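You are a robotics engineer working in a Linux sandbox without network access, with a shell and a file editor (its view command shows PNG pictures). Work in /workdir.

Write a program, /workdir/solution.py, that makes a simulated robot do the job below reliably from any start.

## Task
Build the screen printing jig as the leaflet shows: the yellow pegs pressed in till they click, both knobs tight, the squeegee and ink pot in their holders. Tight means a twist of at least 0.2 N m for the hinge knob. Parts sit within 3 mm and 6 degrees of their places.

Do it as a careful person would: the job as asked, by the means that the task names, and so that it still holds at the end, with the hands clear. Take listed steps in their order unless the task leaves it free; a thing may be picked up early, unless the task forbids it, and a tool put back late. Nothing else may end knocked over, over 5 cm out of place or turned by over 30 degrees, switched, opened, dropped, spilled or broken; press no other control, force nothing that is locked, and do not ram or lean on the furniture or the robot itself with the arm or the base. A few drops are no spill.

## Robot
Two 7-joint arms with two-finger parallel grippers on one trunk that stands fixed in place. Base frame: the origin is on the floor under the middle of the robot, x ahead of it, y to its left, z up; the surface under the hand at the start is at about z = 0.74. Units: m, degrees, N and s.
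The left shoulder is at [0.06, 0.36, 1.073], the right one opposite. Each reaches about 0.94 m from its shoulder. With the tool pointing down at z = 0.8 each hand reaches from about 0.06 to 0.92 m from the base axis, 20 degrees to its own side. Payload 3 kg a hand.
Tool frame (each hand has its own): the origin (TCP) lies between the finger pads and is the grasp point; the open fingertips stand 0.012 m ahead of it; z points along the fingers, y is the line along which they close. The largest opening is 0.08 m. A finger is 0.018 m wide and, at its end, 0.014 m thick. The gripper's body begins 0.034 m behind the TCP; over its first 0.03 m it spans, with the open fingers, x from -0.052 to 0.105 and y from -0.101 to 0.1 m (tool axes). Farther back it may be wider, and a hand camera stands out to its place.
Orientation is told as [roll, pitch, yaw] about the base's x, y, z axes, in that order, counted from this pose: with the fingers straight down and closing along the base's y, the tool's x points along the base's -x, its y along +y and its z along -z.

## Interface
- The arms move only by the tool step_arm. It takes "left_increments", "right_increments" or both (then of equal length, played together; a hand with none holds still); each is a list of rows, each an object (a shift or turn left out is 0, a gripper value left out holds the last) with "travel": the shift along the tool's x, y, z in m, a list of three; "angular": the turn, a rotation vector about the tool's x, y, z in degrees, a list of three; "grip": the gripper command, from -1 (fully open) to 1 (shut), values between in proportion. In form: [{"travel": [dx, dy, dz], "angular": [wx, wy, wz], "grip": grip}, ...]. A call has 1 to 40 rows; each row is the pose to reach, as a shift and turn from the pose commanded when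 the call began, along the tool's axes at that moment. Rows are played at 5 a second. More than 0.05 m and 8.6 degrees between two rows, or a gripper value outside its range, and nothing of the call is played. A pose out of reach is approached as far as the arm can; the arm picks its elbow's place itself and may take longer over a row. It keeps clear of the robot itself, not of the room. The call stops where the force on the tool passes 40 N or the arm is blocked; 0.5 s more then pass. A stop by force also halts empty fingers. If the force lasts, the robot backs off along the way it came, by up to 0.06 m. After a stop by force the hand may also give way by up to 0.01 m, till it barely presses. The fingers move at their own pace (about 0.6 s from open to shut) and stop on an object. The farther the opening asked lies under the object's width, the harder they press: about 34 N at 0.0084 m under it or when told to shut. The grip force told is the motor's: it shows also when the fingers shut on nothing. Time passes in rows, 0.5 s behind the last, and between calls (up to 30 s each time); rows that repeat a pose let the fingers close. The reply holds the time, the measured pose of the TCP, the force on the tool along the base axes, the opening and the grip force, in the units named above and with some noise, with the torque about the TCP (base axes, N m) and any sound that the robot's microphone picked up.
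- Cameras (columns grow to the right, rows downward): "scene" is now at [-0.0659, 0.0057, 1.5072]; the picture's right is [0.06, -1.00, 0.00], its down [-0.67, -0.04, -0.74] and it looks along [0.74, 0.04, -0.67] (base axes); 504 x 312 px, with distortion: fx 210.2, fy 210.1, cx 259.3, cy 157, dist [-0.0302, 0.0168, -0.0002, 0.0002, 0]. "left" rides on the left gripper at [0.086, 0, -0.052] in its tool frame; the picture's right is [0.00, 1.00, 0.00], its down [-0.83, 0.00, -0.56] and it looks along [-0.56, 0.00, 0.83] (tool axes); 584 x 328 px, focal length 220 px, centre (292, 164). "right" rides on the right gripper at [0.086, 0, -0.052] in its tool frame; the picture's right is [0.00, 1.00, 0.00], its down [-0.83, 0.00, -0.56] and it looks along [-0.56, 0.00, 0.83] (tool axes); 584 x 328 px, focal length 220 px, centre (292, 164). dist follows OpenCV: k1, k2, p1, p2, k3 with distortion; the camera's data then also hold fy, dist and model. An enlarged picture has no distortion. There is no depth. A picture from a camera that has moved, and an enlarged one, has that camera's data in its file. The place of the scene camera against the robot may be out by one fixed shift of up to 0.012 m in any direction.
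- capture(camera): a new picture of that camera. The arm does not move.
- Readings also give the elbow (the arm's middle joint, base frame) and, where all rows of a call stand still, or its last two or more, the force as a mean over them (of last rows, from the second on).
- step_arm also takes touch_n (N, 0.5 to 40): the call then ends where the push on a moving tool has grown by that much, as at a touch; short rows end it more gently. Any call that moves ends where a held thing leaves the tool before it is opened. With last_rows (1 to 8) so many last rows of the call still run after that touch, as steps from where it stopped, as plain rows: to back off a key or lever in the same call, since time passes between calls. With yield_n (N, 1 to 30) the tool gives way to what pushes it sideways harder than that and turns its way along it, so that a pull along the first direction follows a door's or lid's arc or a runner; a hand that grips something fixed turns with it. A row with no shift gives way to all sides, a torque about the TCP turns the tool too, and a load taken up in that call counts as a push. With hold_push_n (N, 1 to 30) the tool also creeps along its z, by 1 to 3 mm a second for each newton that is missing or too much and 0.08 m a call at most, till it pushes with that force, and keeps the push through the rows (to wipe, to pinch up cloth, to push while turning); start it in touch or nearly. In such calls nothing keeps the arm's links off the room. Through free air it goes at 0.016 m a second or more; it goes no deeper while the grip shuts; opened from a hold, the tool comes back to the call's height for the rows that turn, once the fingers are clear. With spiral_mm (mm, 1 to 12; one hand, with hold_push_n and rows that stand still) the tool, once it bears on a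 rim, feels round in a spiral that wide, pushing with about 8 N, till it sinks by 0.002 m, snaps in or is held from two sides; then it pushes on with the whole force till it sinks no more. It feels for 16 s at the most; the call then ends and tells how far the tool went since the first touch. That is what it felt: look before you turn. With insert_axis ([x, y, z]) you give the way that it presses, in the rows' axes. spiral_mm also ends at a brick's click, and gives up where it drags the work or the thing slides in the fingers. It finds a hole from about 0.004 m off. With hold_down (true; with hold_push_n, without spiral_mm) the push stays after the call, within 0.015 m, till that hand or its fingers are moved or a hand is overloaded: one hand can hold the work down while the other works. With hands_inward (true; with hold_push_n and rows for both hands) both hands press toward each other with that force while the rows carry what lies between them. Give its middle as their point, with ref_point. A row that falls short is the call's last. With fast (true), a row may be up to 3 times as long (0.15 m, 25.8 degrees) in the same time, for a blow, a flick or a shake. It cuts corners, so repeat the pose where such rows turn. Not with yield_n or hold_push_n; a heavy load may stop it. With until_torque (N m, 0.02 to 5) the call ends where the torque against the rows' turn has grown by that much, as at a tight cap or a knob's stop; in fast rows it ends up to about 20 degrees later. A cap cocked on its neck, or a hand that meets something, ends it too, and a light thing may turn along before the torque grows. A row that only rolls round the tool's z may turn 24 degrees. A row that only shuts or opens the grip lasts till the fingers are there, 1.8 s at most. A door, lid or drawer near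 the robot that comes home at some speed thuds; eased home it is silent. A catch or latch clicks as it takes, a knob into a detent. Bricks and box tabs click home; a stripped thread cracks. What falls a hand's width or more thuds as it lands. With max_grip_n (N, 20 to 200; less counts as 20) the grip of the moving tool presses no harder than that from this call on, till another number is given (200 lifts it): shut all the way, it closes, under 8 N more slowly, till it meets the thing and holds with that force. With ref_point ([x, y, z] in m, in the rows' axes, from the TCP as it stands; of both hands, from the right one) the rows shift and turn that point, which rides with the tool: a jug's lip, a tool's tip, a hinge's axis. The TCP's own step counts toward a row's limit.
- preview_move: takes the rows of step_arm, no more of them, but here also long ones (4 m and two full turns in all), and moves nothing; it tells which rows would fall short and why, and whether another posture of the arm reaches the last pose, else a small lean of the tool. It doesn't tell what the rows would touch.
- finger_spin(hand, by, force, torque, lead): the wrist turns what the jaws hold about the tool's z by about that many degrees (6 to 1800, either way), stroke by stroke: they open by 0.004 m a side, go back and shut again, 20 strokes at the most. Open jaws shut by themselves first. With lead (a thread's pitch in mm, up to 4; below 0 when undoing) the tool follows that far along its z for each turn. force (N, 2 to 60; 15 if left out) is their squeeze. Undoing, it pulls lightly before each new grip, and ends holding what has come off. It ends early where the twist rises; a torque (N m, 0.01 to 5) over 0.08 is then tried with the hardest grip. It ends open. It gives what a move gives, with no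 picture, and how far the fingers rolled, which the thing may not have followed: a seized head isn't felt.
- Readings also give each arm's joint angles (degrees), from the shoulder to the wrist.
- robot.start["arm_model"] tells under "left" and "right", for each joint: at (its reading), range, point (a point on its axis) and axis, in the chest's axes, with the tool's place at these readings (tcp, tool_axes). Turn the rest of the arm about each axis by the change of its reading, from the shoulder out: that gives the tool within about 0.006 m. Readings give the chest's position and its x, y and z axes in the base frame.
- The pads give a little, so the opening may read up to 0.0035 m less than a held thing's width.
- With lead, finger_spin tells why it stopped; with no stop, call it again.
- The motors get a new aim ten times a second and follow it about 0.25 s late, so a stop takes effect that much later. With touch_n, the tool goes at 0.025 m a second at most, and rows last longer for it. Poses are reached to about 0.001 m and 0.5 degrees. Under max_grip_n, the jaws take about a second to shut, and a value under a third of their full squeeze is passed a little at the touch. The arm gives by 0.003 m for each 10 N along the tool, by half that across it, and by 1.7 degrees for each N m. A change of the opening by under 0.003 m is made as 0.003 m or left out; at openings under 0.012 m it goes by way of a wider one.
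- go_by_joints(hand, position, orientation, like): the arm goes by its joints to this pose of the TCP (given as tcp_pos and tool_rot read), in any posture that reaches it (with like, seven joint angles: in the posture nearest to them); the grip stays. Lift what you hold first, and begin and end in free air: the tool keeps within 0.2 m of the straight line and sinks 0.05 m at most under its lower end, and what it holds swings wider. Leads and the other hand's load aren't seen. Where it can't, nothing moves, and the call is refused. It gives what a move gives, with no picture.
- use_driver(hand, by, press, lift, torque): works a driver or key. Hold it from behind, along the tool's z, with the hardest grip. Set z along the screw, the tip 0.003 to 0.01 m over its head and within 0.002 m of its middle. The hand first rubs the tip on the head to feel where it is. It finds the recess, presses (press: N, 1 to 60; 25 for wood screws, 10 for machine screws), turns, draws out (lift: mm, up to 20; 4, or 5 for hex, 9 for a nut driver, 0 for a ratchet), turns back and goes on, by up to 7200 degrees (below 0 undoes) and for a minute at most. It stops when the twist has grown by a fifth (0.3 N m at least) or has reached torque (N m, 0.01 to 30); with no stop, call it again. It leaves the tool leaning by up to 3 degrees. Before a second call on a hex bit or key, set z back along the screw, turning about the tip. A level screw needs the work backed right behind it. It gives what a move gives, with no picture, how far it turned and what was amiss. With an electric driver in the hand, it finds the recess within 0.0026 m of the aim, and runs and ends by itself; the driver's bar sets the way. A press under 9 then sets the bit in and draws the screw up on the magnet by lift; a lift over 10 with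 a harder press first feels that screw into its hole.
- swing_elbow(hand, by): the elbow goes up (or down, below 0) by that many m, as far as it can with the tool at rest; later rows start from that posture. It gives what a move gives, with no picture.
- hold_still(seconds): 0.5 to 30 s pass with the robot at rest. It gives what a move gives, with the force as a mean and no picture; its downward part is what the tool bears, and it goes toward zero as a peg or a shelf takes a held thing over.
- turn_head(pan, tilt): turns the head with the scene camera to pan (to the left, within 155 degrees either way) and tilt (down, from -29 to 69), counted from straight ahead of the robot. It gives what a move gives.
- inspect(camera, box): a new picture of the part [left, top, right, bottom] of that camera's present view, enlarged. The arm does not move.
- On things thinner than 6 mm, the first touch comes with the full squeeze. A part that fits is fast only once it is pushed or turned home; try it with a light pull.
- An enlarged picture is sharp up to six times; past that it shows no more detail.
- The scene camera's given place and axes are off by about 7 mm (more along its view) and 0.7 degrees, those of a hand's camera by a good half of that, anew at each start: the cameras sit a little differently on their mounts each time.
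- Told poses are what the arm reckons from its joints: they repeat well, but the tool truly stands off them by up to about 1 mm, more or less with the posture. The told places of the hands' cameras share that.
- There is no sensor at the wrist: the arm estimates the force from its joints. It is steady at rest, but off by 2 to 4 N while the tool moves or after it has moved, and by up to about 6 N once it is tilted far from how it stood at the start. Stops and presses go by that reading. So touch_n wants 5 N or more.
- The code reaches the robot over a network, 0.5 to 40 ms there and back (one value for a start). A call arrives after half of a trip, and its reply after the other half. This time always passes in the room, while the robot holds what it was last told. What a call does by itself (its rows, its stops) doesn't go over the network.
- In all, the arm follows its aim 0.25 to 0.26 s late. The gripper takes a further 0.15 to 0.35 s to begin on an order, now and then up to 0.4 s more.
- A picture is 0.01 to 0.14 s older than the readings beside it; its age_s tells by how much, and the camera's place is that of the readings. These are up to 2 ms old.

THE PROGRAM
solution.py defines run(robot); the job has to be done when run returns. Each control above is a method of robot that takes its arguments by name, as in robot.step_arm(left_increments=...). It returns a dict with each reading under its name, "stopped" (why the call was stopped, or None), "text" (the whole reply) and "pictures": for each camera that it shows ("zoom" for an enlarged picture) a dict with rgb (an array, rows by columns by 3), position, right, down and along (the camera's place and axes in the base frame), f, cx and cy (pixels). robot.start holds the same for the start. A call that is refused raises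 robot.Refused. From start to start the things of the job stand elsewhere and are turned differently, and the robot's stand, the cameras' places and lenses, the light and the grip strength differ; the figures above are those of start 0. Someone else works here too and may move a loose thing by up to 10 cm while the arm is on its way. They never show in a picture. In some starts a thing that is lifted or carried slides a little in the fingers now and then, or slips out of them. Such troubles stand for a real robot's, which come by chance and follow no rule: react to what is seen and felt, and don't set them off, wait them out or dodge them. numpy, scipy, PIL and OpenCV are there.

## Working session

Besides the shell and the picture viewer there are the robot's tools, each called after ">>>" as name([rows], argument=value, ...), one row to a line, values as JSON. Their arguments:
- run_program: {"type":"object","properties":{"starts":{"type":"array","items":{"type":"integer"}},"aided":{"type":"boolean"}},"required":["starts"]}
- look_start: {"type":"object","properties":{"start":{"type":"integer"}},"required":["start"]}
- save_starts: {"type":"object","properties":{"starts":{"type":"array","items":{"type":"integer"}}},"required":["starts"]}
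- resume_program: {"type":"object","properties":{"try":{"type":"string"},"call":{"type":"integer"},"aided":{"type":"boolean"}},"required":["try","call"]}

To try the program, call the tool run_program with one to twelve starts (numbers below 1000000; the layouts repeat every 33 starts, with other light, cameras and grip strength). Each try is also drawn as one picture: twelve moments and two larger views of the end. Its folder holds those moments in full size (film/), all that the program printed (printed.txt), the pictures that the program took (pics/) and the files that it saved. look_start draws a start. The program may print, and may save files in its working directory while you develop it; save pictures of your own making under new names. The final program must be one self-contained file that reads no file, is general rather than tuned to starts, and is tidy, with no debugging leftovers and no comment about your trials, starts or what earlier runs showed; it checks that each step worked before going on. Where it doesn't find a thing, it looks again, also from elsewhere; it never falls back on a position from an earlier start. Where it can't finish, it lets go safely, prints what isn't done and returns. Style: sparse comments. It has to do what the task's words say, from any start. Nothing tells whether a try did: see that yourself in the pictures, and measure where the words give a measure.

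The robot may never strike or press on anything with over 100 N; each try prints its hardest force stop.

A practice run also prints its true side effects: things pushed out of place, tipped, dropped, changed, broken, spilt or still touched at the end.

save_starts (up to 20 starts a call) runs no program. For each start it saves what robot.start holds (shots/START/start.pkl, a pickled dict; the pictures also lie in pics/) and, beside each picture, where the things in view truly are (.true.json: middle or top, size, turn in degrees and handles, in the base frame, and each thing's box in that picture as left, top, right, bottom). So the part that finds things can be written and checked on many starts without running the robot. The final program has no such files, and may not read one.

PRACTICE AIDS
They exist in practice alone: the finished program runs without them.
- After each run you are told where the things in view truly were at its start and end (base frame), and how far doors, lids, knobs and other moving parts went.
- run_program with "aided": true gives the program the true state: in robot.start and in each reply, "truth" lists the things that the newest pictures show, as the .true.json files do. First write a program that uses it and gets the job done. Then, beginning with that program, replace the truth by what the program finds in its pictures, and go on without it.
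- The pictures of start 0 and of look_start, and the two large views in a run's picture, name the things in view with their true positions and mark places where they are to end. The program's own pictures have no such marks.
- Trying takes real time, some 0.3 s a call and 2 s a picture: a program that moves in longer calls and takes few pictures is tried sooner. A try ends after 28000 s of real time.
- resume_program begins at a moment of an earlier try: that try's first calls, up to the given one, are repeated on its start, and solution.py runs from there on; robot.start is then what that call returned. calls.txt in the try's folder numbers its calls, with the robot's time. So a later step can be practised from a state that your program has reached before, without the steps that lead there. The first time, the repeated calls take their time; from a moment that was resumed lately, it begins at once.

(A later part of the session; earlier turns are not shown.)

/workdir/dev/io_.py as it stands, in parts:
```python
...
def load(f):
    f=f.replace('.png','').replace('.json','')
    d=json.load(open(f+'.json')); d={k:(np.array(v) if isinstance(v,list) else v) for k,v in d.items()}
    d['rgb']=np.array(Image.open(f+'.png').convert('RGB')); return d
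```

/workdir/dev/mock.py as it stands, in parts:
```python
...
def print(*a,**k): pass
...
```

```bash
cd /workdir; sed -n 258,302p src/60_job.py; cat src/50_bench.py
```

```text
        return None

    def insert(self, arm, seat, tool):
        """Lowers the load into its seat. Returns whether it is far enough in to be let go."""
        def left():
            return arm.pose.p[2] - tool.p[2]

        room = self.relief().headroom(stack([tool]), round(arm.load.width + MM, 3), GAPS_TO_LEAVE[0])[0]
        end = -np.clip(room, -seat.drop - MM, 2 * MM)
        arm.move(tool.raised(seat.entry + 0.007), step=0.004)
        arm.feel(tool.raised(end), MM, 6)
        if left() > seat.entry - 1.4 * MM:
            self.clicked = arm.grope()
        if left() > seat.entry - 1.2 * MM:
            return False
        if arm.load.kind in PUSH_FITS:
            self.clicked = self.clicked or arm.press(min(FIRM_PUSH, 0.8 * arm.read("finger_force")), tool.p[2] - 3 * MM)
        elif left() > max(end, 0) + 1.5 * MM:
            arm.press(LIGHT_PUSH, tool.p[2] + end, 4 * MM)
        return True

    def seat(self, arm, seat):
        """Puts the load in its seat. Returns False if this grasp does not allow that."""
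        self.clicked = False
        for _ in range(3):
            tool = self.line_up(arm, seat)
            if not tool:
                return False
            if self.insert(arm, seat, tool):
                self.secure(arm, self.let_go(arm), seat)
                return True
            arm.rise(tool.p[2] + seat.entry + 0.018 - arm.aim.p[2], 0.004)
        return False

    def place_of(self, thing, seat):
        places = self.base.pose @ seat.pose @ thing.kind.likenesses
        return places[norm(rotvec(thing.pose.R.T @ places.R)).argmin()]

    def shown_at(self, views, kind, place, others):
        """Whether the views show a part at a place."""
        seen = refine(views, kind, place, spread_of((0.7, 0.7, 2), 1.5, 1.5), others)
        return seen.score > 0.4 and norm(seen.middle - place @ kind.middle) < 2.2 * MM and angle(seen.pose.R[:, 2], Z) < 5

    def sits(self, arm, thing, seat, sunk=0.0):
        """Whether a new look, or else one from another side, shows a part in its seat."""


# ---------------------------------------------------------------- knowing the bench

class Bench:
    """The arms, and what they have seen on the table."""

    def __init__(self, robot):
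        self.link = Link(robot)
        self.arms = [Arm(self.link, "right"), Arm(self.link, "left")]
        self.table, self.base = 0.74, None
        self.trays, self.furniture, self.loose, self.mishaps = {}, [], [], []
        self.mounted = {}  # seat: the part's kind and its pose on the base
        self.last_seen = {}  # kind: where a part that is missing was last
        self.clicked, self.pressed, self.tight = False, set(), set()

    def other(self, arm):
        return self.arms[arm is self.arms[0]]

    def nearer(self, point):
        return min(self.arms, key=lambda arm: norm(point - arm.shoulder))

    def jig(self, without=None):
        parts = [Thing(kind, self.base.pose @ pose) for seat, (kind, pose) in self.mounted.items() if seat is not without]
        return [self.base] * bool(self.base) + parts

    def things(self, *without):
        return [thing for thing in self.jig() + list(self.trays.values()) + self.loose if thing not in without]

    def relief(self, *without):
        return Relief(self.things(*without) + self.furniture, self.table, self.mishaps)

    def park(self, arm):
        if norm(arm.aim.p - arm.rest) > 0.02:
            self.travel(arm, Pose(arm.rest, DOWN), alone=False)
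        if arm.winding > 20:
            arm.unwind()

    def route(self, arm, target, opening):
        """Poses that take a hand over everything to a target, or to the nearest free pose above it."""
        relief = self.relief()
        points = np.vstack([BODY_POINTS, finger_points(round(max(arm.width, opening or 0), 3), 0),
                            arm.load.pose @ arm.load.kind.skin if arm.load else np.zeros((0, 3))])
        low = min(arm.aim.p[2], target.p[2])
        level = stack(arm.path([pose.raised(low - pose.p[2]) for pose in (arm.aim, target)], 0.01))
        cruise = low + max(0.022 - relief.clearance(level, points, 12).min(), 0)
        target = target.raised(max(0.008 - relief.clearance(stack([target]), points, 6)[0], 0))
        corners = [arm.within_reach(pose.raised(cruise - pose.p[2])) for pose in (arm.aim, target) if pose.p[2] < cruise - 0.002]
        return arm.path([arm.aim, *[corner for corner in corners for _ in range(2)], target, target], 0.035)

    def travel(self, arm, target, opening=None, alone=True):
        if alone:
            self.park(self.other(arm))
        if arm.follow(self.route(arm, target, opening), opening):
            return
        if arm.fell_short:
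            arm.rise(max(self.table + 0.25 - arm.aim.p[2], 0.01), 0.03)
            if arm.aim.p[2] > self.table + 0.15:
                arm.unwind()
                if arm.follow(self.route(arm, target, opening), opening):
                    return
        raise Setback(f"the {arm.side} arm was stopped on its way")

    def view_from(self, arm, point, radius, distance, side_on, slant, tiles=1):
        self.travel(arm, arm.vantage(point, distance, side_on, slant), WIDE_OPEN)
        return arm.look(point + circle(radius), tiles)

    def spot_base(self):
        """Roughly where the head camera sees the base."""
        for pan, tilt in ((None, None), (0, 45), (20, 45), (-20, 45), (0, 60)):
            if pan is not None:
                self.link.call("turn_head", pan=pan, tilt=tilt)
            picture = self.link.call("capture", camera="scene")["pictures"]["scene"]
            hue, saturation, value = cv2.split(cv2.cvtColor(picture["rgb"] / np.float32(255), cv2.COLOR_RGB2HSV))
            v, u = np.nonzero((np.abs(hue - COLOURS[TEAL][0]) < 24) & (saturation > 0.43) & (value > 0.2))
            eye = camera_pose(picture)
            rays = np.c_[u - picture["cx"], v - picture["cy"], np.full(len(u), picture["f"])] @ eye.R.T
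            points = eye.p + rays * (self.table + BASE_HEIGHT - eye.p[2]) / np.minimum(rays[:, 2:], -1)
            points = points[(np.abs(points[:, :2] - (0.7, 0)) < (0.3, 0.5)).all(1)]
            if len(points) > 300:
                return np.median(points, axis=0)
        raise Setback("the base is not to be seen")

    def find_base(self, swing):
        """Finds the base with both hand cameras, and calibrates them on it."""
        for arm in self.arms:
            self.park(arm)
        middle, views, felt = self.spot_base(), [], []
        for arm in self.arms:
            own = [self.view_from(arm, middle, 0.19, 0.27, side_on + swing, slant)
                   for side_on, slant in ((-70, 28), (0, 48), (70, 18), (165, 2))]
            arm.balance, views = balance(own), views + own
        tries = (find([view], BASE, 1, self.table + 0.003, lambda p: norm(p - middle) < 0.08, []) for view in views[2:])
        self.base = next((found[0] for found in tries if found), None)
        if not self.base:
            raise Setback("the base is not recognised")
        self.base.pose = calibrate(views, self.base.pose, 20)
        for arm in self.arms[::-1]:
            felt += self.feel_base(arm)
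        if felt:
            self.base.pose = calibrate(views, self.base.pose.raised(np.mean(felt) - self.base.pose.p[2]), 0.1)
        self.table = self.base.pose.p[2] - BASE_HEIGHT

    def feel_base(self, arm):
        """The height of the base's top by touch, if that is near what was seen."""
        spot = self.base.pose @ np.array([-0.02, 0, FINGER_LENGTH])
        tools = stack([Pose(spot, R) for R in turn(Z, np.arange(0, 360, 15)) @ DOWN])
        cost = arm.effort(tools) + self.relief().crowding(tools.raised(0.003), 0, (0,))
        if np.isinf(cost.min()):
            return []
        tool = tools[cost.argmin()]
        self.travel(arm, tool.raised(0.03), 0)
        touched = arm.feel(tool.raised(0.005), 4 * MM) and not arm.feel(tool.raised(-0.006), 0.6 * MM)
        height = arm.pose.p[2] - FINGER_LENGTH
        arm.rise(0.04)
        return [height] if touched and abs(height - self.base.pose.p[2]) < 0.004 else []

    def survey(self, arm, swing):
        """Looks over a hand's tray and what lies on and around it."""
        side = arm.side
        level = self.base.pose.p[2] - BASE_HEIGHT + TRAY_HEIGHT
        guess = self.trays[side].pose if side in self.trays else flat(*self.base.pose.p[:2] + (0.01, 0.295 * arm.sign), level)
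        aim = guess.p + (0.03, 0.02 * arm.sign, 0)
        views = [self.view_from(arm, aim, 0.24, 0.4, side_on + swing, slant, 2) for side_on, slant in ((170, 10), (55, 20), (-60, 22))]
        tray = locate(views, TRAYS[side], guess, spread_of((15, 15, 0.5), 0.1, 4), self.jig())
        if tray.score < 0.3:
            found = find(views, TRAYS[side], 1, self.table, lambda p: norm(p - guess.p) < 0.15, [])
            if not found:
                raise Setback(f"the {side} tray is not recognised")
            tray = found[0]
        self.trays[side] = Thing(tray.kind, flat(*tray.pose.p[:2], level, heading(tray.pose.R[:, 0])))
        if side == "left" and not self.furniture:
            rim = locate(views, BIN_RIM, flat(*guess.p[:2] + (0, 0.175), self.table + 0.06), spread_of((0.1, 10, 0.5), 0.01, 1))
            behind = flat(tray.pose.p[0] + 0.16, self.base.pose.p[1], self.table)
            self.furniture = [Thing(BIN, rim.pose), Thing(BEHIND_TRAYS, behind)]
        return views, aim

    def stock_up(self, arm, swing):
        views, aim = self.survey(arm, swing)
        self.review(views, aim, 0.3)
        known = [thing.kind for thing in self.loose if self.side_of(thing) == arm.side]
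        for kind in dict.fromkeys(STOCK[arm.side]):
            self.gather(views, kind, aim, 0.31, STOCK[arm.side].count(kind) - known.count(kind))

    def side_of(self, thing):
        return "left" if thing.middle[1] > self.base.pose.p[1] else "right"

    def missing(self, kind):
        here = [thing.kind for thing in self.things()] + [arm.load.kind for arm in self.arms if arm.load]
        return len(STEPS[kind]) - here.count(kind)

    def gather(self, views, kind, centre, radius, most=3, levels=None):
        """Adds the parts of a kind that are missing, where the views show them near a point."""
        def allowed(points):
            return (norm((points - centre)[:, :2]) < radius) & (points[:, 0] < back)

        back, found = max(tray.corners[:, 0].max() for tray in self.trays.values()) + 0.02, []
        for level in levels or [self.table + TRAY_HEIGHT]:
            count = min(self.missing(kind), most - len(found))
            if count > 0:
                new = find(views, kind, count, level, allowed, self.things())
                self.loose, found = self.loose + new, found + new
        if found and not self.missing(kind):
            self.last_seen.pop(kind, None)

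    def review(self, views, centre, radius):
        """Checks the loose parts near a point against new views, and looks for those that have gone."""
        gone = []
        for thing in [thing for thing in self.loose if norm(thing.middle - centre) < radius]:
            others = self.things(thing)
            if sum(s.share for s in sightings(views, thing.kind, thing.pose, others)) > 0.8:
                seen = refine(views, thing.kind, thing.pose, spread_of(1.5, 2, 3), others)
                if seen.score < 0.35:
                    self.loose.remove(thing)
                    self.last_seen[thing.kind] = thing.middle
                    gone.append(thing.kind)
        for kind in gone:
            self.gather(views, kind, centre, radius + 0.1, 1)

    def levels(self, point):
        """The heights that a part near a point may rest at."""
        levels = [self.table + TRAY_HEIGHT]
        if np.abs(self.base.pose.inv() @ point)[:2].max() < 0.16:
            levels += [self.base.pose.p[2] + 0.01 * k for k in range(1 + 2 * bool(self.mounted))][::2]
        return levels

    def examine(self, thing):
        """Looks closely from two sides. Returns the part as it now lies, if it is still about."""
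        arm, middle, kind = self.nearer(thing.middle), thing.middle, thing.kind
        if arm.winding > 50:
            self.park(arm)
        side_ons = sorted((-50, 50), key=lambda s: abs(arm.twist(arm.vantage(middle, 0.2, s, 25)) - arm.twist(arm.aim)))
        views = [self.view_from(arm, middle, kind.radius + 0.045, 0.17 + kind.radius * 0.7, side_on, 25) for side_on in side_ons]
        self.loose.remove(thing)
        others = self.things()
        found = find(views, kind, 1, thing.corners[:, 2].min(), lambda p: norm((p - middle)[:, :2]) < 0.05, others, [thing.pose])
        self.loose += found
        self.review(views, middle, kind.radius + 0.07)
        return self.at_rest(views, found[0]) if found else None

    def at_rest(self, views, thing):
        """Makes a fit more exact where the part seems to lie flat on something known."""
        kind, up = thing.kind, thing.pose.R[2]
        if kind.period == 0 and abs(up[2]) < 0.5:
            face = unit(up * (1, 1, 0))
        else:
            face = np.sign(up) * (np.abs(up) == np.abs(up).max())
        pose = thing.pose.turned(align(thing.pose.R @ face, Z), thing.middle)
        points = pose @ kind.skin
        gap = points[:, 2].min() - self.relief(thing).height(points[points[:, 2] < points[:, 2].min() + MM]).max()
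        pose, doubt = (pose.raised(-gap), 0.3) if abs(gap) < 2.5 * MM else (pose, 3)
        level = refine(views, kind, pose, spread_of((3, 3, doubt), 0.3, 5), self.things(thing))
        if angle(up, face) < 15 and level.evidence > 0.93 * thing.evidence:
            thing.pose = level.pose
        return thing

    def search(self, kind, near=None):
        """Looks for a missing part: around a point first, then over the trays, the base and the rest of the table."""
        def sweep(point, swing):
            arm = self.nearer(point)
            point = np.r_[point[:2], self.table]
            views = [self.view_from(arm, point, 0.2, 0.33, side_on + swing, slant, 2) for side_on, slant in ((150, 10), (40, 24))]
            self.review(views, point, 0.2)
            self.gather(views, kind, point, 0.24, 1, self.levels(point))

        middle = np.mean([tray.pose.p for tray in self.trays.values()], axis=0)
        spots = middle + grid((-0.06, 0.16), (-0.5, -0.25, 0, 0.3), 0)
        spots = [near] * (near is not None) + sorted(spots, key=lambda spot: norm(spot - (middle if near is None else near)))
        wanted = self.missing(kind) - 1
        for swing in (0, -90):
            for spot in spots:
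                if self.missing(kind) > wanted:
                    sweep(spot, swing)
        if self.missing(kind) > wanted:
            raise Setback(f"a {kind.name} is nowhere to be seen")

    def follow_base(self, views, others=()):
        """Brings the base's pose up to date."""
        def hiding(pose):
            return [Thing(kind, pose @ own) for kind, own in self.mounted.values()] + self.loose + list(others)

        def fit(pose):
            return refine(views, BASE, pose, spread_of((3, 3, 0.1), 0.02, 2), hiding(pose))

        before = self.base.pose
        if sum(s.share for s in sightings(views, BASE, before, hiding(before))) < 0.2:
            return
        seen = fit(before)
        for shift, spin, doubt in ((8, 4, 0.6), (40, 12, 0.45)):
            if seen.score < doubt:
                moved = fit(locate(views, BASE, before, spread_of((shift, shift, 0.1), 0.02, spin), hiding(before)).pose)
                seen = moved if moved.score > seen.score + 0.05 else seen
        if seen.score < 0.4:
            raise Setback("the base is not where it was")
        self.base.pose = flat(*seen.pose.p[:2], before.p[2], heading(seen.pose.R[:, 0]))

    def look_at_base(self, arm):
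        views = [self.view_from(arm, self.base.pose.p, 0.19, 0.28, 60, 18)]
        try:
            self.follow_base(views)
        except Setback:
            self.park(arm)
            middle = self.spot_base()
            views = [self.view_from(arm, middle, 0.22, 0.33, side_on, 15) for side_on in (150, 40)]
            for found in find(views, BASE, 1, self.table + 0.003, lambda p: norm(p - middle) < 0.1, []):
                self.base.pose = flat(*found.pose.p[:2], self.base.pose.p[2], heading(found.pose.R[:, 0]))
            self.follow_base(views)

    def look_in_hand(self, arm, views, others=()):
        """Brings the held part's pose in the fingers up to date."""
        kind, tool, expected = arm.load.kind, arm.pose, arm.held.pose
        if sum(s.share for s in sightings(views, kind, expected, others)) < 0.3:
            return

        def spread(shift, slide, swing):
            modes = spread_of((shift, 0.4, shift), 0.7, 0.7, tool.R)
            modes[4] = swing * np.r_[np.radians(np.cross(tool.R[:, 1], expected @ kind.middle - tool.p)), tool.R[:, 1]]
            return np.linalg.cholesky(modes.T @ modes + np.diag([0, 0, slide * MM, 0, 0, 0]) ** 2).T

        seen = refine(views, kind, expected, spread(0.4, 1.5, 1.5), others)
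        for doubt, slip in ((0.85, spread(3, 6, 10)), (0.5, spread(6, 10, 30))):
            if seen.score < doubt:
                slipped = locate(views, kind, expected, slip, others)
                if slipped.evidence > 1.15 * seen.evidence + 1 and slipped.score > 0.5:
                    seen = slipped
        if seen.score < 0.3:
            raise Setback(f"the {kind.name} is not seen in the fingers")
        arm.load.pose = tool.inv() @ seen.pose
```

```bash
cd /workdir; cat src/30_arm.py; cat src/17_hand.py; cat dev/ed.py; cat dev/build.sh
```

```text
# ---------------------------------------------------------------- arms

DOWN = np.diag([-1.0, 1.0, -1.0])
LENS = np.array([0.086, 0, -0.052])
GAZE = unit([-0.43, 0, 0.9])  # middle of the part of a hand camera's view that the fingers leave free
ARM_LENGTH = 0.712
SAG, DRIFT = 0.3 * MM, 0.11 * MM  # how far a newton from below takes the tool up, and away from the shoulder


def tool_axes(yaw, lean=(0, 0)):
    """Fingers down, leant by a level rotation vector, then turned by yaw (degrees)."""
    return turn(Z, yaw) @ from_rotvec([*lean, 0]) @ DOWN


def tool_yaw(R):
    return np.degrees(np.arctan2(-R[..., 1, 0] - R[..., 0, 1], R[..., 1, 1] - R[..., 0, 0]))


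class Link:
    """The robot and its latest readings."""

    def __init__(self, robot):
        self.robot, self.state = robot, dict(robot.start)

    def call(self, name, **arguments):
        try:
            reply = getattr(self.robot, name)(**arguments)
        except self.robot.Refused as refusal:
            raise Setback(f"{name} was refused: {refusal}")
        self.state.update(reply)
        return reply


class Load:
    """A part in the fingers: its kind, its pose in the tool's frame and the opening that it reads."""

    def __init__(self, kind, pose, width):
        self.kind, self.pose, self.width = kind, pose, width
        self.origin = None  # where the tool picked it up


class Arm:
    def __init__(self, link, side):
        self.link, self.side = link, side
        self.sign = 1 if side == "left" else -1
        self.shoulder = np.array(link.state["chest position"]) + [0.06, 0.36 * self.sign, 0]
        self.rest = np.array([0.46, 0.52 * self.sign, 1.02])
        self.aim, self.load = self.pose, None
        self.hindered = self.fell_short = False
        picture = link.robot.start["pictures"][side]
        self.mount = self.pose.inv() @ camera_pose(picture)
        self.focal, self.centre = picture["f"], np.array([picture["cx"], picture["cy"]])
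        self.frame = np.array(picture["rgb"].shape[1::-1])
        self.lens_error, self.balance = Pose(), np.ones(3)

    def read(self, name):
        return np.array(self.link.state[f"{self.side}_{name}"], float)

    @property
    def pose(self):
        R = Rotation.from_euler("xyz", self.read("tool_rot"), degrees=True).as_matrix()
        return Pose(self.read("tcp_pos"), R @ DOWN)

    @property
    def width(self):
        return float(self.read("grip_width"))

    @property
    def held(self):
        return Thing(self.load.kind, self.pose @ self.load.pose)

    @property
    def holding(self):
        return bool(self.load) and self.width > self.load.width - 4 * MM

    @property
    def winding(self):
        """How far the elbow has wandered from straight up."""
        joints = self.read("joint angles")
        return max(abs(joints[2]), abs(wrap(joints[0] + self.bearing(self.aim.p))))

    def stretch(self, pose):
        """Distance from the shoulder to the wrist."""
        z = pose.R[..., 2]
        d = pose.p - 0.207 * z - self.shoulder
        along = (d * z).sum(-1)
        across = np.sqrt(np.maximum((d * d).sum(-1) - along ** 2, 0))
        return np.hypot(along, across - 0.088)

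    def bearing(self, p):
        return heading(p - self.shoulder)

    def twist(self, pose):
        """How far the last joint is from the middle of its range."""
        return wrap(tool_yaw(pose.R) - self.bearing(pose.p) + 45 * self.sign)

    def effort(self, poses, steepest=47):
        """How awkward tool poses are: 0 for an easy one, infinite for one that can't be had."""
        tilt, stretch, twist = angle(poses.R[..., 2], -Z), self.stretch(poses), np.abs(self.twist(poses))
        cost = (tilt / 32) ** 2 + 1.5 * ramp(stretch, 0.68, ARM_LENGTH) ** 2 + 0.7 * ramp(twist, 110, 155) + twist / 2000
        return np.where((tilt < steepest) & (stretch < ARM_LENGTH - 0.003) & (twist < 155), cost, np.inf)

    def within_reach(self, pose, length=ARM_LENGTH):
        inward = unit((self.shoulder - pose.p) * [1, 1, 0])
        for _ in range(4):
            pose = pose.moved(inward * max(self.stretch(pose) - length, 0))
        return pose

    def path(self, poses, step, swing=7.5):
        """Poses in small steps through the given ones, turning the way the wrist allows."""
        def coordinates(pose):
            yaw = tool_yaw(pose.R)
            lean = rotvec(turn(Z, -yaw) @ pose.R @ DOWN)[:2]
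            return np.r_[pose.p, self.twist(pose) + self.bearing(pose.p) - 45 * self.sign, lean]

        out = []
        for a, b in zip(poses, poses[1:]):
            length = max(self.stretch(a), self.stretch(b), ARM_LENGTH)
            start = coordinates(a)
            d = coordinates(b) - start
            n = int(np.ceil(max(norm(d[:3]) / step, norm(d[3:]) / swing, 1e-3)))
            for c in start + np.outer(np.arange(1, n + 1) / n, d):
                out.append(self.within_reach(Pose(c[:3], tool_axes(c[3], c[4:])), length))
        return out

    def rows(self, poses):
        rows, last = [], np.zeros(3)
        for pose in poses:
            change = self.aim.inv() @ pose
            v = rotvec(change.R)
            last = min((v, v - 360 * unit(v)), key=lambda w: norm(w - last))
            rows.append({"travel": change.p.tolist(), "angular": last.tolist()})
        return rows

    def step(self, rows, **options):
        """Plays rows, and keeps the reckoned aim near what the arm reads."""
        start = self.pose.p
        reply = self.link.call("step_arm", **{self.side + "_increments": rows}, **options)
        self.fell_short = "out of reach" in reply["text"]
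        self.hindered = bool(reply["stopped"]) or self.fell_short
        pose = self.pose
        if self.hindered or "hold_push_n" in options:
            self.aim = pose
        else:
            trust = ramp(norm(pose.p - start), 0, 0.04)
            self.aim = Pose(self.aim.p + trust * (pose.p - self.aim.p),
                            from_rotvec(0.6 * trust * rotvec(pose.R @ self.aim.R.T)) @ self.aim.R)
        return reply

    def check_load(self):
        if self.load and not self.holding:
            raise Setback(f"the {self.load.kind.name} slipped out")

    def follow(self, poses, opening=None, **options):
        """Plays the poses as rows. Returns whether the tool got through unhindered."""
        while poses:
            turns = [norm(rotvec(self.aim.R.T @ pose.R)) for pose in poses[:40]]
            count = next((i for i, t in enumerate(turns) if t > 165), len(turns))
            part, poses = poses[:count], poses[count:]
            rows = self.rows(part)
            if opening is not None:
                rows[0]["grip"] = 1 - 2 * opening / WIDE_OPEN
            self.aim = part[-1]
            reply = self.step(rows, **options)
            if self.load and "left the tool" in reply["text"]:
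                self.set_jaws(0)
            self.check_load()
            if self.hindered:
                return False
        return True

    def move(self, *targets, step=0.04, **options):
        poses = self.path([self.aim, *targets], step)
        return self.follow(poses + poses[-1:], **options)

    def feel(self, target, step=2 * MM, touch=7):
        """Goes slowly towards a pose till something is in the way. Returns whether nothing was."""
        return self.move(target, step=step, touch_n=touch)

    def rise(self, height, step=0.012):
        return self.move(self.within_reach(self.aim.raised(height)), step=step)

    def press(self, force, floor=0.0, pace=2 * MM):
        """Pushes straight down till a snap, a force or a height. Returns whether something snapped in."""
        start, inward = self.pose, unit((self.shoulder - self.aim.p) * (1, 1, 0))
        told, aside, snapped = start.p, np.zeros(3), False
        for count in range(30):
            load, at = self.read("ft_force"), self.pose.p
            if snapped or load[2] > force or at[2] < floor or count and self.hindered:
                break
            aside += 0.5 * SAG * beyond(load * (1, 1, 0), 3) - 0.4 * beyond((at - start.p) * (1, 1, 0), 0.7 * MM)
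            down = min(np.clip(SAG * (force + 2 - load[2]), MM, pace), at[2] - floor + MM)
            goal = np.r_[start.p[:2], told[2] - down] + aside + inward * DRIFT * (max(load[2], 0) + 2)
            snapped = "snap" in self.step([{"travel": ((goal - told) @ start.R).tolist()}])["text"]
            told = self.pose.p if self.hindered else goal
        self.step([{"travel": ((self.pose.p - told) @ start.R).tolist()}])
        self.aim = self.pose
        self.check_load()
        return snapped

    def grope(self):
        """Feels round for a hole that the load has just missed. Returns whether it snapped in."""
        reply = self.step([{}] * 12, hold_push_n=8, spiral_mm=3.5, insert_axis=(-self.aim.R[2]).tolist())
        self.check_load()
        return "snap" in reply["text"]

    def unwind(self):
        """Goes by the joints to an easy posture at its place of rest."""
        self.link.call("go_by_joints", hand=self.side, position=self.rest.tolist(), orientation=[0, 0, 0],
                       like=[-self.bearing(self.rest), -15, 0, 143, 0, 52, -self.bearing(self.rest)])
        self.aim = self.pose
        self.check_load()

    def set_jaws(self, opening):
        self.step([{"grip": 1 - 2 * min(opening, WIDE_OPEN) / WIDE_OPEN}])

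    def can_reach(self, *targets):
        poses = self.path([self.aim, *targets], 0.2, 25)
        rows = self.rows(poses)
        return "fall short" not in self.link.call("preview_move", **{self.side + "_increments": rows})["text"]

    def vantage(self, point, distance, side_on, slant):
        """A tool pose that shows the point from a side, at a slant from the vertical (degrees)."""
        R = tool_axes(self.bearing(point) - self.sign * side_on, (0, angle(GAZE, Z) - slant))
        return self.within_reach(Pose(point - R @ (LENS + distance * GAZE), R), ARM_LENGTH - 0.01)

    def look(self, points, tiles=1, margin=0.0):
        """An enlarged view that frames the points, pieced together from tiles by tiles pictures."""
        seen = (self.pose @ self.mount @ self.lens_error).inv() @ points
        pixels = self.centre + self.focal * seen[:, :2] / np.maximum(seen[:, 2:], 0.01)
        border = self.focal * margin / np.maximum(seen[:, 2:], 0.03)
        low, high = np.clip([(pixels - border).min(0), (pixels + border).max(0)], 0, self.frame)
        size = self.frame * np.clip(((high - low) / self.frame).max(), tiles / 5, 1)
        corner = np.clip((low + high - size) / 2, 0, self.frame - size)
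        corners = [[corner + size * (i, j) / tiles for i in range(tiles)] for j in range(tiles)]
        return View([[self.link.call("inspect", camera=self.side, box=[*c, *(c + size / tiles)])["pictures"]["zoom"]
                      for c in row] for row in corners], self)


# ---------------------------------------------------------------- the hand (tool frame, mm)

WIDE_OPEN = 0.08
FINGER_LENGTH = 12 * MM
PAD_MIDDLE, PAD_HALF = 3.3 * MM, 8.5 * MM


@lru_cache(maxsize=64)
def fingers(width, gap=0.0):
    """The room that the fingers sweep between a width and a gap more on each side."""
    shape = Shape(99)
    for side in (-1, 1):
        for inner, outer, zs in ((0, 14.5, (-5.5, 12)), (2, 20, (-14, -5.5)), (2, 26, (-35, -14))):
            shape.box((-9, 9), side * (width / MM / 2 + np.array([inner, outer + gap / MM])), zs, weight=0)
    return Kind("fingers", shape)


def body_shape():
    shape = Shape(99).box((-20, 20), (-101, 101), (-48, -34.5)).box((-30, 30), (-101, 101), (-100, -48))
    shape.box((-52, -30), (-16, 16), (-82, -45)).box((30, 74), (-25, 25), (-90, -58))
    for xs, z in (((74, 97), -49), ((97, 106), -54), ((106, 115), -64)):
        shape.box(xs, (-25, 25), (-90, z))
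    return shape


BODY = Kind("hand", body_shape())
BODY_POINTS = BODY.shape.skin(10 * MM)
BODY_POINTS = np.vstack([BODY_POINTS[BODY_POINTS[:, 2] > -0.085], *(circle(0.05) - z * Z for z in (0.12, 0.16, 0.2, 0.24))])


@lru_cache(maxsize=64)
def finger_points(width, gap):
    """Points on the fingers, those of the tips first."""
    points = fingers(width, gap).shape.skin(4.6 * MM)
    points = points[points[:, 2] > -0.024]
    return points[np.argsort(-points[:, 2])]
def sub(path, old, new):
    s=open(path).read()
    assert s.count(old)==1, (path, old, s.count(old))
    open(path,'w').write(s.replace(old,new))
def between(path, start, end, new):
    s=open(path).read()
    assert s.count(start)==1, (path, start, s.count(start))
    i=s.index(start); j=s.index(end,i+len(start)) if end else len(s)
    open(path,'w').write(s[:i]+new+s[j:])
G,P,H,V,A,L,B,J=['src/'+f+'.py' for f in '10_geometry 15_parts 17_hand 20_vision 30_arm 40_plan 50_bench 60_job'.split()]
#!/bin/bash
# dev/build.sh [dev files]: development build ; dev/build.sh --final : clean build
cd /workdir
if [ "$1" == "--final" ]; then cat src/*.py | grep -v 'DEBUG' > solution.py
else cat src/*.py dev/trace.py "$@" dev/harness.py > solution.py; fi
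python3 -m py_compile solution.py && python3 -m pyflakes solution.py 2>/dev/null
wc -l solution.py
```

```bash
cd /workdir; cat src/15_parts.py; cat dev/mock.py | head -150
```

```text
# ---------------------------------------------------------------- the things of the job (mm)

YELLOW, RED, ORANGE, BRASS, STEEL, BLACK, DARK, WHITE, BLUE, GREEN, PURPLE, TEAL, WOOD = range(13)
MIRRORING = (BRASS, STEEL)
UPRIGHT, ON_SIDE, OVERTURNED = turn(X, np.array([0, 90, 180]))
BASE_HEIGHT = 15 * MM
TRAY_HEIGHT = 8.3 * MM


class Kind:
    """A shape with its symmetry about z (0: round), the ways it can lie, the rolls about x that look alike,
    and its pinches: closing axis, middle along that axis, width and cost."""

    def __init__(self, name, shape, period=360, lies=(UPRIGHT,), twins=(), pinches=()):
        self.name, self.shape, self.period, self.lies, self.twins, self.pinches = name, shape, period, lies, twins, pinches
        self.corners = np.vstack(list(shape.hulls()))
        self.middle = (self.corners.min(0) + self.corners.max(0)) / 2
        self.radius = norm(self.corners - self.middle).max()
        self.tolerance = max(self.radius / 14, MM)
        self.colours = set(shape.colours[:1]) | set(shape.colours) - {BLACK, DARK, STEEL}
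        self.likenesses = spins(np.arange(0, 360, period or 22.5))

    @cached_property
    def core(self):
        inside = grid(*np.linspace(self.corners.min(0), self.corners.max(0), 15)[1:-1].T)
        return inside[self.shape.holds(inside, 0)]

    @cached_property
    def skin(self):
        return self.shape.skin(max(self.radius / 14, 3 * MM))


class Thing:
    def __init__(self, kind, pose, score=1.0, evidence=0.0):
        self.kind, self.pose, self.score, self.evidence = kind, pose, score, evidence

    @property
    def middle(self):
        return self.pose @ self.kind.middle

    @property
    def corners(self):
        return self.pose @ self.kind.corners


class Seat:
    """Where a part belongs on the base, and from how far above that it has to come straight down."""

    def __init__(self, x, y, z, entry, yaw=0):
        self.pose, self.entry = flat(x * MM, y * MM, z * MM, yaw), entry * MM
        self.drop = min(0.4 * self.entry, 6 * MM)  # from this high it may be let go


def add_slot(shape, x, y, colour):
    for side in (-1, 1):
        shape.box(x + side * np.array([3.75, 10.75]), (y - 41.7, y + 41.7), (0, 22), colour, weight=0.7)
        shape.box((x - 3.75, x + 3.75), y + side * np.array([36, 41.7]), (0, 22), weight=0.3)
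    return shape


def base_shape():
    shape = Shape(5).box((-120, 120), (-115, 115), (-12, 0), weight=0.8).paint(TEAL, grid((-110, -35, 40, 110), (-60, 60, 105), 0))
    add_slot(shape, 105, 0, BLACK).paint(BLACK, circle(18.4, 8) + (-80, -91, 8))
    shape.rod((-80, -91, 0), (-80, -91, 8), 19.8, bevel=1, weight=0.6)
    for x, y in ((17, 36.5), (-63, 36.5), (-88.5, 0), (-108, 0)):
        shape.rim((x, y, 0), 3.45)
    for x in (15, -60):
        shape.rod((x, 0, 0), (x, 0, 7.5), 3.9, weight=0)
    for y in (-85, 85):
        shape.rod((53, y, 0), (53, y, 35), 3, weight=0.3, ends=()).rod((97, y, 0), (97, y, 48), 3, weight=0.3, ends=())
    return shape


def stud_shape(radius, length, colour):
    return Shape(2).rod((0, 0, 0), (0, 0, 9), 3.5, colour, 1, ends=(-1,)).rod((0, 0, 9), (0, 0, 9 + length), radius, colour, 0.7)


def bar_shape(height, colour):
    shape = Shape()
    if colour == STEEL:
        shape.box((-33, 33), (-11, 11), (0, 11), weight=0.5).paint(STEEL, grid((-28, -12, 12, 28), (-6, 6), 0), -Z)
        shape.box((-33, -6.5), (-11, 11), (11, height), STEEL).box((6.5, 33), (-11, 11), (11, height), STEEL)
        for z, normal in ((0, -Z), (height, Z)):
            shape.paint(DARK, grid((-23, -21, 21, 23), (-1, 1), z), normal)
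    else:
        shape.box((-33, 33), (-11, 11), (0, height), colour)
    for centre in grid((-22, 22), 0, (0, height)):
        shape.rim(centre, 3.5)
    return shape


def knob_shape():
    shape = Shape(2.5).rod((0, 0, 0), (0, 0, 7), 8, BLACK, ends=(-1,), weight=0.6).rod((0, 0, 7), (0, 0, 19), 14.2, BLACK, 1)
    return shape.rim((0, 0, 19), 3.3).rim((0, 0, 0), 3.3)


def platen_shape():
    return Shape(4).box((-57, 57), (-28, 28), (0, 10), weight=0.5).box((-57, 57), (-28, 28), (10, 14), WHITE)


def screen_shape():
    shape = Shape(6).box((-176, -29), (-51, 51), (1, 2), weight=0).paint(PURPLE, grid((-160, -130, -75, -45), (-34, 34), 2))
    for xs in ((-190, -176), (-29, -15)):
        shape.box(xs, (-65, 65), (0, 16))
    for side in (-1, 1):
        shape.box((-176, -29), (51 * side, 65 * side), (0, 16)).box((-15, 7), (60 * side, 72 * side), (2, 13), weight=0.6)
    return shape.rod((0, -95, 7), (0, 95, 7), 4).paint(STEEL, grid(0, (-40, -20, 20, 40), 11))


def squeegee_shape():
    return Shape(3.5).box((-35, 35), (-3, 3), (0, 20), GREEN).box((-36, 36), (-9, 9), (20, 55), WOOD, 3)


def pot_shape():
    shape = Shape().rod((0, 0, 0), (0, 0, 32), 16, bevel=1, ends=(-1,)).rod((0, 0, 32), (0, 0, 44), 16.5, WHITE, 1)
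    return shape.paint(BLUE, circle(16) + 4 * Z, circle(1)).paint(BLUE, circle(9, 8), -Z)


def tray_shape(rests, rack):
    shape = Shape(5).box((-164.7, 164.7), (-144.7, 144.7), (-8.3, 0)).paint(WOOD, grid((-150, -60, 60, 150), (-130, 0, 130), 0))
    for x, y, _ in grid((-140, -91), rests, 0):
        shape.box((x - 2.5, x + 2.5), (y - 13.3, y + 13.3), (0, 8))
    if rack:
        add_slot(shape.box((-33, -7), (-58, 128), (0, 12)), 70, 60, None)
        for y in (-40, 10, 60, 110):
            shape.rim((-20, y, 12), 4)
    return shape


def leaflet_room():
    shape = Shape(99)
    for k in range(9):
        shape.box((17 * k, 200), (-340, 340), (0, 30 * k + 30))
    return shape


def bar_pinches(height):
    return (Y, 0, 22, 0), (X, 0, 66, 0.7), (Z, height / 2, height, 0.5)


def stud_pinches(radius, length):
    return (Y, 0, 2 * radius, 0), (Y, 0, 7, 0.2), (Z, (9 + length) / 2, 9 + length, 0.5)


ANY_WAY = UPRIGHT, ON_SIDE, OVERTURNED
BASE = Kind("base", base_shape())
PEG = Kind("peg", stud_shape(7, 15, YELLOW), 0, ANY_WAY, (180,), stud_pinches(7, 15))
BUMPER = Kind("bumper", stud_shape(8, 17, RED), 0, ANY_WAY, (180,), stud_pinches(8, 17))
PLATEN = Kind("platen", platen_shape(), 180, pinches=[(Y, 0, 56, 0)])
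SHIM = Kind("shim", bar_shape(8, ORANGE), 180, ANY_WAY[:2], pinches=bar_pinches(8))
BLOCK = Kind("block", bar_shape(22, STEEL), 180, ANY_WAY, (90, 180, 270), bar_pinches(22))
SCREEN = Kind("screen", screen_shape(), pinches=[(Y, 58, 14, 0), (Y, -58, 14, 0), (X, -22, 14, 0.3), (X, -183, 14, 0.5)])
KEEPER = Kind("keeper", bar_shape(6, BRASS), 180, ANY_WAY[:2], pinches=bar_pinches(6))
KNOB = Kind("knob", knob_shape(), 0, ANY_WAY, (180,), [(Y, 0, 28, 0), (Y, 0, 16, 0.5), (Z, 9.5, 19, 0.5)])
POT = Kind("ink pot", pot_shape(), 0, ANY_WAY, (180,), [(Y, 0, 32.4, 0), (Z, 22, 44, 0.5)])
SQUEEGEE = Kind("squeegee", squeegee_shape(), 180, ANY_WAY, pinches=[(Y, 0, 18, 0), (X, 0, 72, 0.7)])
PARTS = SCREEN, PLATEN, POT, SHIM, KEEPER, PEG, BUMPER, KNOB, SQUEEGEE, BLOCK

TRAYS = {"left": Kind("tray", tray_shape((8, 114), False)), "right": Kind("tray", tray_shape((-56, 50), True))}
STOCK = {"left": [SCREEN, POT, SHIM, KEEPER, KNOB, BLOCK],
         "right": [PLATEN, SHIM, KEEPER, PEG, PEG, PEG, BUMPER, KNOB, SQUEEGEE, BLOCK]}
BIN_RIM = Kind("rim", Shape(8).box((-150, 150), (0, 4), (-1, 0)))
BIN = Kind("bin", Shape(99).box((-200, 320), (-2, 70), (-60, 1)).box((-200, 320), (70, 330), (-60, 60)))
BEHIND_TRAYS = Kind("leaflet", leaflet_room())

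STEPS = {
    PEG: [Seat(17, 36.5, -9, 9), Seat(-63, 36.5, -9, 9), Seat(-88.5, 0, -9, 9)],
    BUMPER: [Seat(-108, 0, -9, 9)],
    PLATEN: [Seat(-22.5, 0, 0, 8)],
    SHIM: [Seat(75, y, 0, 48) for y in (-85, 85)],
    BLOCK: [Seat(75, y, 8, 40) for y in (-85, 85)],
    SCREEN: [Seat(75, 0, 16, 11)],
    KEEPER: [Seat(75, y, 30, 18) for y in (-85, 85)],
    KNOB: [Seat(97, y, 42, 6) for y in (-85, 85)],
    POT: [Seat(-80, -91, 0, 8)],
    SQUEEGEE: [Seat(105, 0, 2, 20, 90)],
}
KNOB_TRAVEL, KNOB_TORQUE = 6 * MM, 0.35
PUSH_FITS, FIRM_PUSH, LIGHT_PUSH = (PEG, BUMPER), 31, 14
PINS = np.array([(15, 0, 0), (-60, 0, 0)]) * MM
"""Offline logic test: perfect vision, kinematic robot. usage: mock.py [-v] starts"""
import sys,time,pickle,glob,traceback,resource
for f in sorted(glob.glob('src/*.py')): exec(compile(open(f).read(),f,'exec'))
np.set_printoptions(precision=3,suppress=True,linewidth=200); cv2.setNumThreads(1)
cals=pickle.load(open('dev/cals.pkl','rb')); KINDS={k.name:k for k in PARTS}
VERB='-v' in sys.argv
class Mock:
    class Refused(Exception): pass
    def __init__(s):
        s.start=pickle.load(open('shots/0/start.pkl','rb')); s.t=0; s.obj={'left':0,'right':0}; s.job=None; s.notes=[]; s.n=0; s.skip=None; s.pressing=0
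        s.P={k:Pose(s.start[k+'_tcp_pos'],Rotation.from_euler('xyz',s.start[k+'_tool_rot'],degrees=True).as_matrix()@DOWN) for k in s.obj}; s.w={k:0.08 for k in s.obj}
    def reply(s,text=''):
        r={'stopped':None,'text':text,'time_s':s.t}; s.n+=1
        for k in s.obj:
            r[k+'_tcp_pos']=s.P[k].p; r[k+'_tool_rot']=Rotation.from_matrix(s.P[k].R@DOWN).as_euler('xyz',degrees=True); r[k+'_grip_width']=s.w[k]
            r[k+'_joint angles']=[-heading(s.P[k].p-(0.06,0.36 if k=='left' else -0.36,0)),0,0,0,0,0,0]; r[k+'_ft_force']=[0,0,0]; r[k+'_finger_force']=34
        return r
    def note(s,x):
        x=f'{x}@'+'<'.join(f.name for f in traceback.extract_stack()[::-1] if 'src/[56]'[:4] in f.filename and f.filename[4] in '56' and f.name not in('persist','step','build','mount_one','<lambda>'))[:40]
        if x not in s.notes: s.notes.append(x)
    def step_arm(s,**a):
        for k in s.obj:
            rows=a.get(k+'_increments')
            if not rows: continue
            assert 1<=len(rows)<=40; P0=last=s.P[k]; arm=s.job.arms[k=='left']
            for row in rows:
                P=P0@Pose(row.get('travel',[0,0,0]),from_rotvec(row.get('angular',[0,0,0]))); d=last.inv()@P
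                if norm(d.p)>0.05 or norm(rotvec(d.R))>8.6: raise s.Refused(f'row too long {norm(d.p)} {norm(rotvec(d.R))}')
                if 'grip' in row:
                    assert -1<=row['grip']<=1,row; o=(1-row['grip'])*0.04
                    if o>s.obj[k]+0.002: s.obj[k]=0
                    s.w[k]=max(o,s.obj[k])
                last=P; s.t+=0.2
                if arm.stretch(P)>0.7135: s.note(f'{k[0]} stretch')
                if abs(arm.twist(P))>163: s.note(f'{k[0]} twist')
                if not('touch_n' in a) and norm(d.p)>1e-4 and not s.skip and not s.pressing:
                    pts=P@np.vstack([BODY_POINTS[::2],finger_points(round(s.w[k],3),0)[::2]]); own=len(pts)
                    if arm.load: pts=np.vstack([pts,P@arm.load.pose@arm.load.kind.skin])
                    for t in s.job.things()+s.job.furniture:
                        if t.corners[:,2].max()>pts[:,2].min():
                            h=t.kind.shape.holds(t.pose.inv()@pts,-0.0022)
                            if h.any() and not(t.kind is BASE and s.obj[k]==0.0075): s.note(f'{k[0]} {"hand" if h[:own].any() else "load"} hits {t.kind.name}')
                    o='left' if k=='right' else 'right'
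                    if BODY.shape.holds(s.P[o].inv()@pts[:own],0.003).any(): s.note('hands touch')
            s.P[k]=last
        s.t+=0.5
        return s.reply('heard: snap' if a.get('hold_push_n',0)>20 else '')
    def go_by_joints(s,hand,position,orientation,like): s.P[hand]=Pose(position,DOWN); return s.reply()
    def preview_move(s,**a): return {'text':''}
    def finger_spin(s,**a): s.t+=150; return s.reply('torque asked')
def refine(views,kind,pose,*a,**k): return Thing(kind,pose,1.0,10)
Arm.press=lambda s,f,*a:f>20
Arm.look=lambda s,*a,**k:None
_sj=Arm.set_jaws
def _set(s,o):
    if o==0 and sys._getframe(1).f_code.co_name=='draw_base_near': s.link.robot.obj[s.side]=0.0075
    _sj(s,o)
Arm.set_jaws=_set
class M(Job):
    line=''
    def grip(s,arm,kind,pose,grasp,width): s.link.robot.obj[arm.side]=width-0.001; super().grip(arm,kind,pose,grasp,width)
    def look_in_hand(s,*a,**k): pass
    def follow_base(s,*a,**k): pass
    def review(s,*a,**k): pass
    def sits(s,*a,**k): return True
    def at_rest(s,views,t): return t
    def search(s,*a,**k): raise RuntimeError('search')
    def find_base(s,swing):
        s.base=Thing(BASE,Pose(*s.c['base']))
    def stock_up(s,arm,swing):
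        c=s.c; s.trays={k:Thing(TRAYS[k],Pose(*c[k+'t'])) for k in TRAYS}
        s.furniture=[Thing(BIN,Pose(*c['bin'])),Thing(BEHIND_TRAYS,flat(s.trays['left'].pose.p[0]+0.16,s.base.pose.p[1],0.74))]
        s.loose=[Thing(KINDS[n],Pose(p,R)) for n,p,R,q in s.found]
    def pick(s,t,p):
        s.line+=f' {t.kind.name[:4]}:{p.arm.side[0].upper()}{ {"seat":"","hand over":"H","set down":"D"}[p.route]}'+f'{p.cost:.0f}'*bool(p.cost>2.5)+f'w{p.width*1000:.0f}'*bool(p.cost>2.5); super().pick(t,p)
    def make_room(s,t,seat): s.line+=f' {t.kind.name[:4]}:ROOM'; super().make_room(t,seat)
    def push(s,*a): s.line+='(push)'; s.link.robot.skip=1; r=super().push(*a); s.link.robot.skip=0; return r
    def lay(s,arm,tool): arm.feel(tool); s.let_go(arm)
    def check(s): pass
    def roll(s,*a): s.line+='(roll)'; super().roll(*a)
    def recover(s): s.line+=' !'+str(sys.exc_info()[1])*(str(sys.exc_info()[1]) not in s.line[-60:]); super().recover()
    def draw_base_near(s,o):
        x=s.base.pose.p[0]; super().draw_base_near(o); s.line+=f' pull{1000*(x-s.base.pose.p[0]):.0f}'
def find(views,kind,count,level,allowed,others,hints=()): return [Thing(kind,hints[0])]
import builtins
print_=print
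def print(*a,**k): pass
if __name__=='__main__':
  for st in [int(a) for a in sys.argv[1:] if a!='-v']:
    r=Mock(); j=M(r); r.job=j; j.c=cals[st]; j.found=pickle.load(open(f'dev/found{st}.pkl','rb')); t0=time.time()
    try: j.build()
    except Exception as e: j.line+=' FAILED '+(str(e) if isinstance(e,Setback) and not VERB else traceback.format_exc()[-900:])
    print_(st,f'{r.t:.0f}s/{r.n}/cpu{time.time()-t0:.0f}/{resource.getrusage(0).ru_maxrss//1024}MB',j.line,r.notes or '',flush=True)
```

```bash
cd /workdir; python3 - <<'E'
import json,glob
for n in range(20):
    fs=glob.glob(f'shots/{n}/pics/*scene*.true.json')+glob.glob(f'shots/{n}/*scene*.true.json')
    if not fs: print(n,'none'); continue
    d=json.load(open(fs[0]))
    items=d if isinstance(d,list) else d.get('things',d)
    out=[]
    for t in items:
        nm=t.get('name','')
        if any(k in nm for k in ('base','tray')):
            out.append((nm,[round(v,3) for v in (t.get('middle') or t.get('top') or [])],t.get('turn')))
    print(n,out)
E
```

```text
0 [('printing jig base', [], None)]
1 [('printing jig base', [], None)]
2 [('printing jig base', [], None)]
3 [('printing jig base', [], None)]
4 [('printing jig base', [], None)]
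5 [('printing jig base', [], None)]
6 [('printing jig base', [], None)]
7 [('printing jig base', [], None)]
8 [('printing jig base', [], None)]
9 [('printing jig base', [], None)]
10 [('printing jig base', [], None)]
11 [('printing jig base', [], None)]
12 [('printing jig base', [], None)]
13 [('printing jig base', [], None)]
14 [('printing jig base', [], None)]
15 [('printing jig base', [], None)]
16 [('printing jig base', [], None)]
17 [('printing jig base', [], None)]
18 [('printing jig base', [], None)]
19 [('printing jig base', [], None)]
```

```bash
cd /workdir; python3 - <<'E'
import pickle,numpy as np,json,glob
c=pickle.load(open('dev/cals.pkl','rb'))
for k,v in sorted(c.items()):
    b=v['base'][0]; l=v['leftt'][0]; r=v['rightt'][0]
    print(k,np.round(b[:2],3),np.round(l[:2]-b[:2],3),np.round(r[:2]-b[:2],3), round(np.degrees(np.arctan2(v['base'][1][1][0],v['base'][1][0][0])),1))
for n in range(14,20):
    fs=glob.glob(f'shots/{n}/pics/*scene*.true.json')
    d=json.load(open(fs[0]))
    items=d if isinstance(d,list) else d.get('things',d)
    print(n,[t for t in items if 'base' in t.get('name','')])
E
```

```text
0 [0.732 0.05 ] [0.016 0.298] [ 0.012 -0.305] -0.1
1 [ 0.732 -0.05 ] [0.029 0.287] [ 0.01  -0.295] -0.1
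2 [ 0.732 -0.001] [0.011 0.295] [ 0.01  -0.294] -0.1
3 [ 0.733 -0.101] [0.014 0.287] [ 0.01  -0.296] -0.2
4 [ 0.782 -0.151] [0.026 0.288] [ 0.01  -0.295] -0.0
5 [ 0.732 -0.051] [0.007 0.298] [ 0.001 -0.293] -0.1
6 [ 0.771 -0.01 ] [0.021 0.304] [ 0.022 -0.285] 87.6
7 [ 0.782 -0.15 ] [0.012 0.296] [ 0.005 -0.296] -0.1
8 [ 0.782 -0.1  ] [0.016 0.301] [ 0.01  -0.295] -0.1
9 [ 0.733 -0.102] [0.01  0.295] [ 0.01  -0.295] -0.3
10 [ 0.732 -0.051] [0.025 0.289] [ 0.009 -0.295] -0.1
11 [ 0.733 -0.049] [0.01  0.296] [ 0.01  -0.296] -0.1
12 [0.733 0.05 ] [0.01  0.294] [ 0.01  -0.295] -0.0
13 [ 0.731 -0.051] [0.01  0.294] [ 0.013 -0.29 ] -0.4
14 [{'name': 'printing jig base', 'centre': [0.732, -0.1, 0.771], 'size': [0.23, 0.24, 0.063], 'yaw': -90.0, 'tilt': 0, 'foot_top_z': [0.74, 0.803], 'box': [223, 129, 283, 176]}]
15 [{'name': 'printing jig base', 'centre': [0.732, 0.05, 0.771], 'size': [0.23, 0.24, 0.063], 'yaw': -90.0, 'tilt': 0, 'foot_top_z': [0.74, 0.803], 'box': [231, 130, 283, 173]}]
16 [{'name': 'printing jig base', 'centre': [0.782, -0.1, 0.771], 'size': [0.23, 0.24, 0.063], 'yaw': -90.0, 'tilt': 0, 'foot_top_z': [0.74, 0.803], 'box': [244, 135, 296, 176]}]
17 [{'name': 'printing jig base', 'centre': [0.732, -0.15, 0.771], 'size': [0.23, 0.24, 0.063], 'yaw': -90.0, 'tilt': 0, 'foot_top_z': [0.74, 0.803], 'box': [243, 124, 306, 175]}]
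18 [{'name': 'printing jig base', 'centre': [0.782, -0.05, 0.771], 'size': [0.23, 0.24, 0.063], 'yaw': -90.0, 'tilt': 0, 'foot_top_z': [0.74, 0.803], 'box': [241, 137, 288, 174]}]
19 [{'name': 'printing jig base', 'centre': [0.732, -0.05, 0.771], 'size': [0.23, 0.24, 0.063], 'yaw': -90.0, 'tilt': 0, 'foot_top_z': [0.74, 0.803], 'box': [248, 135, 295, 173]}]
```

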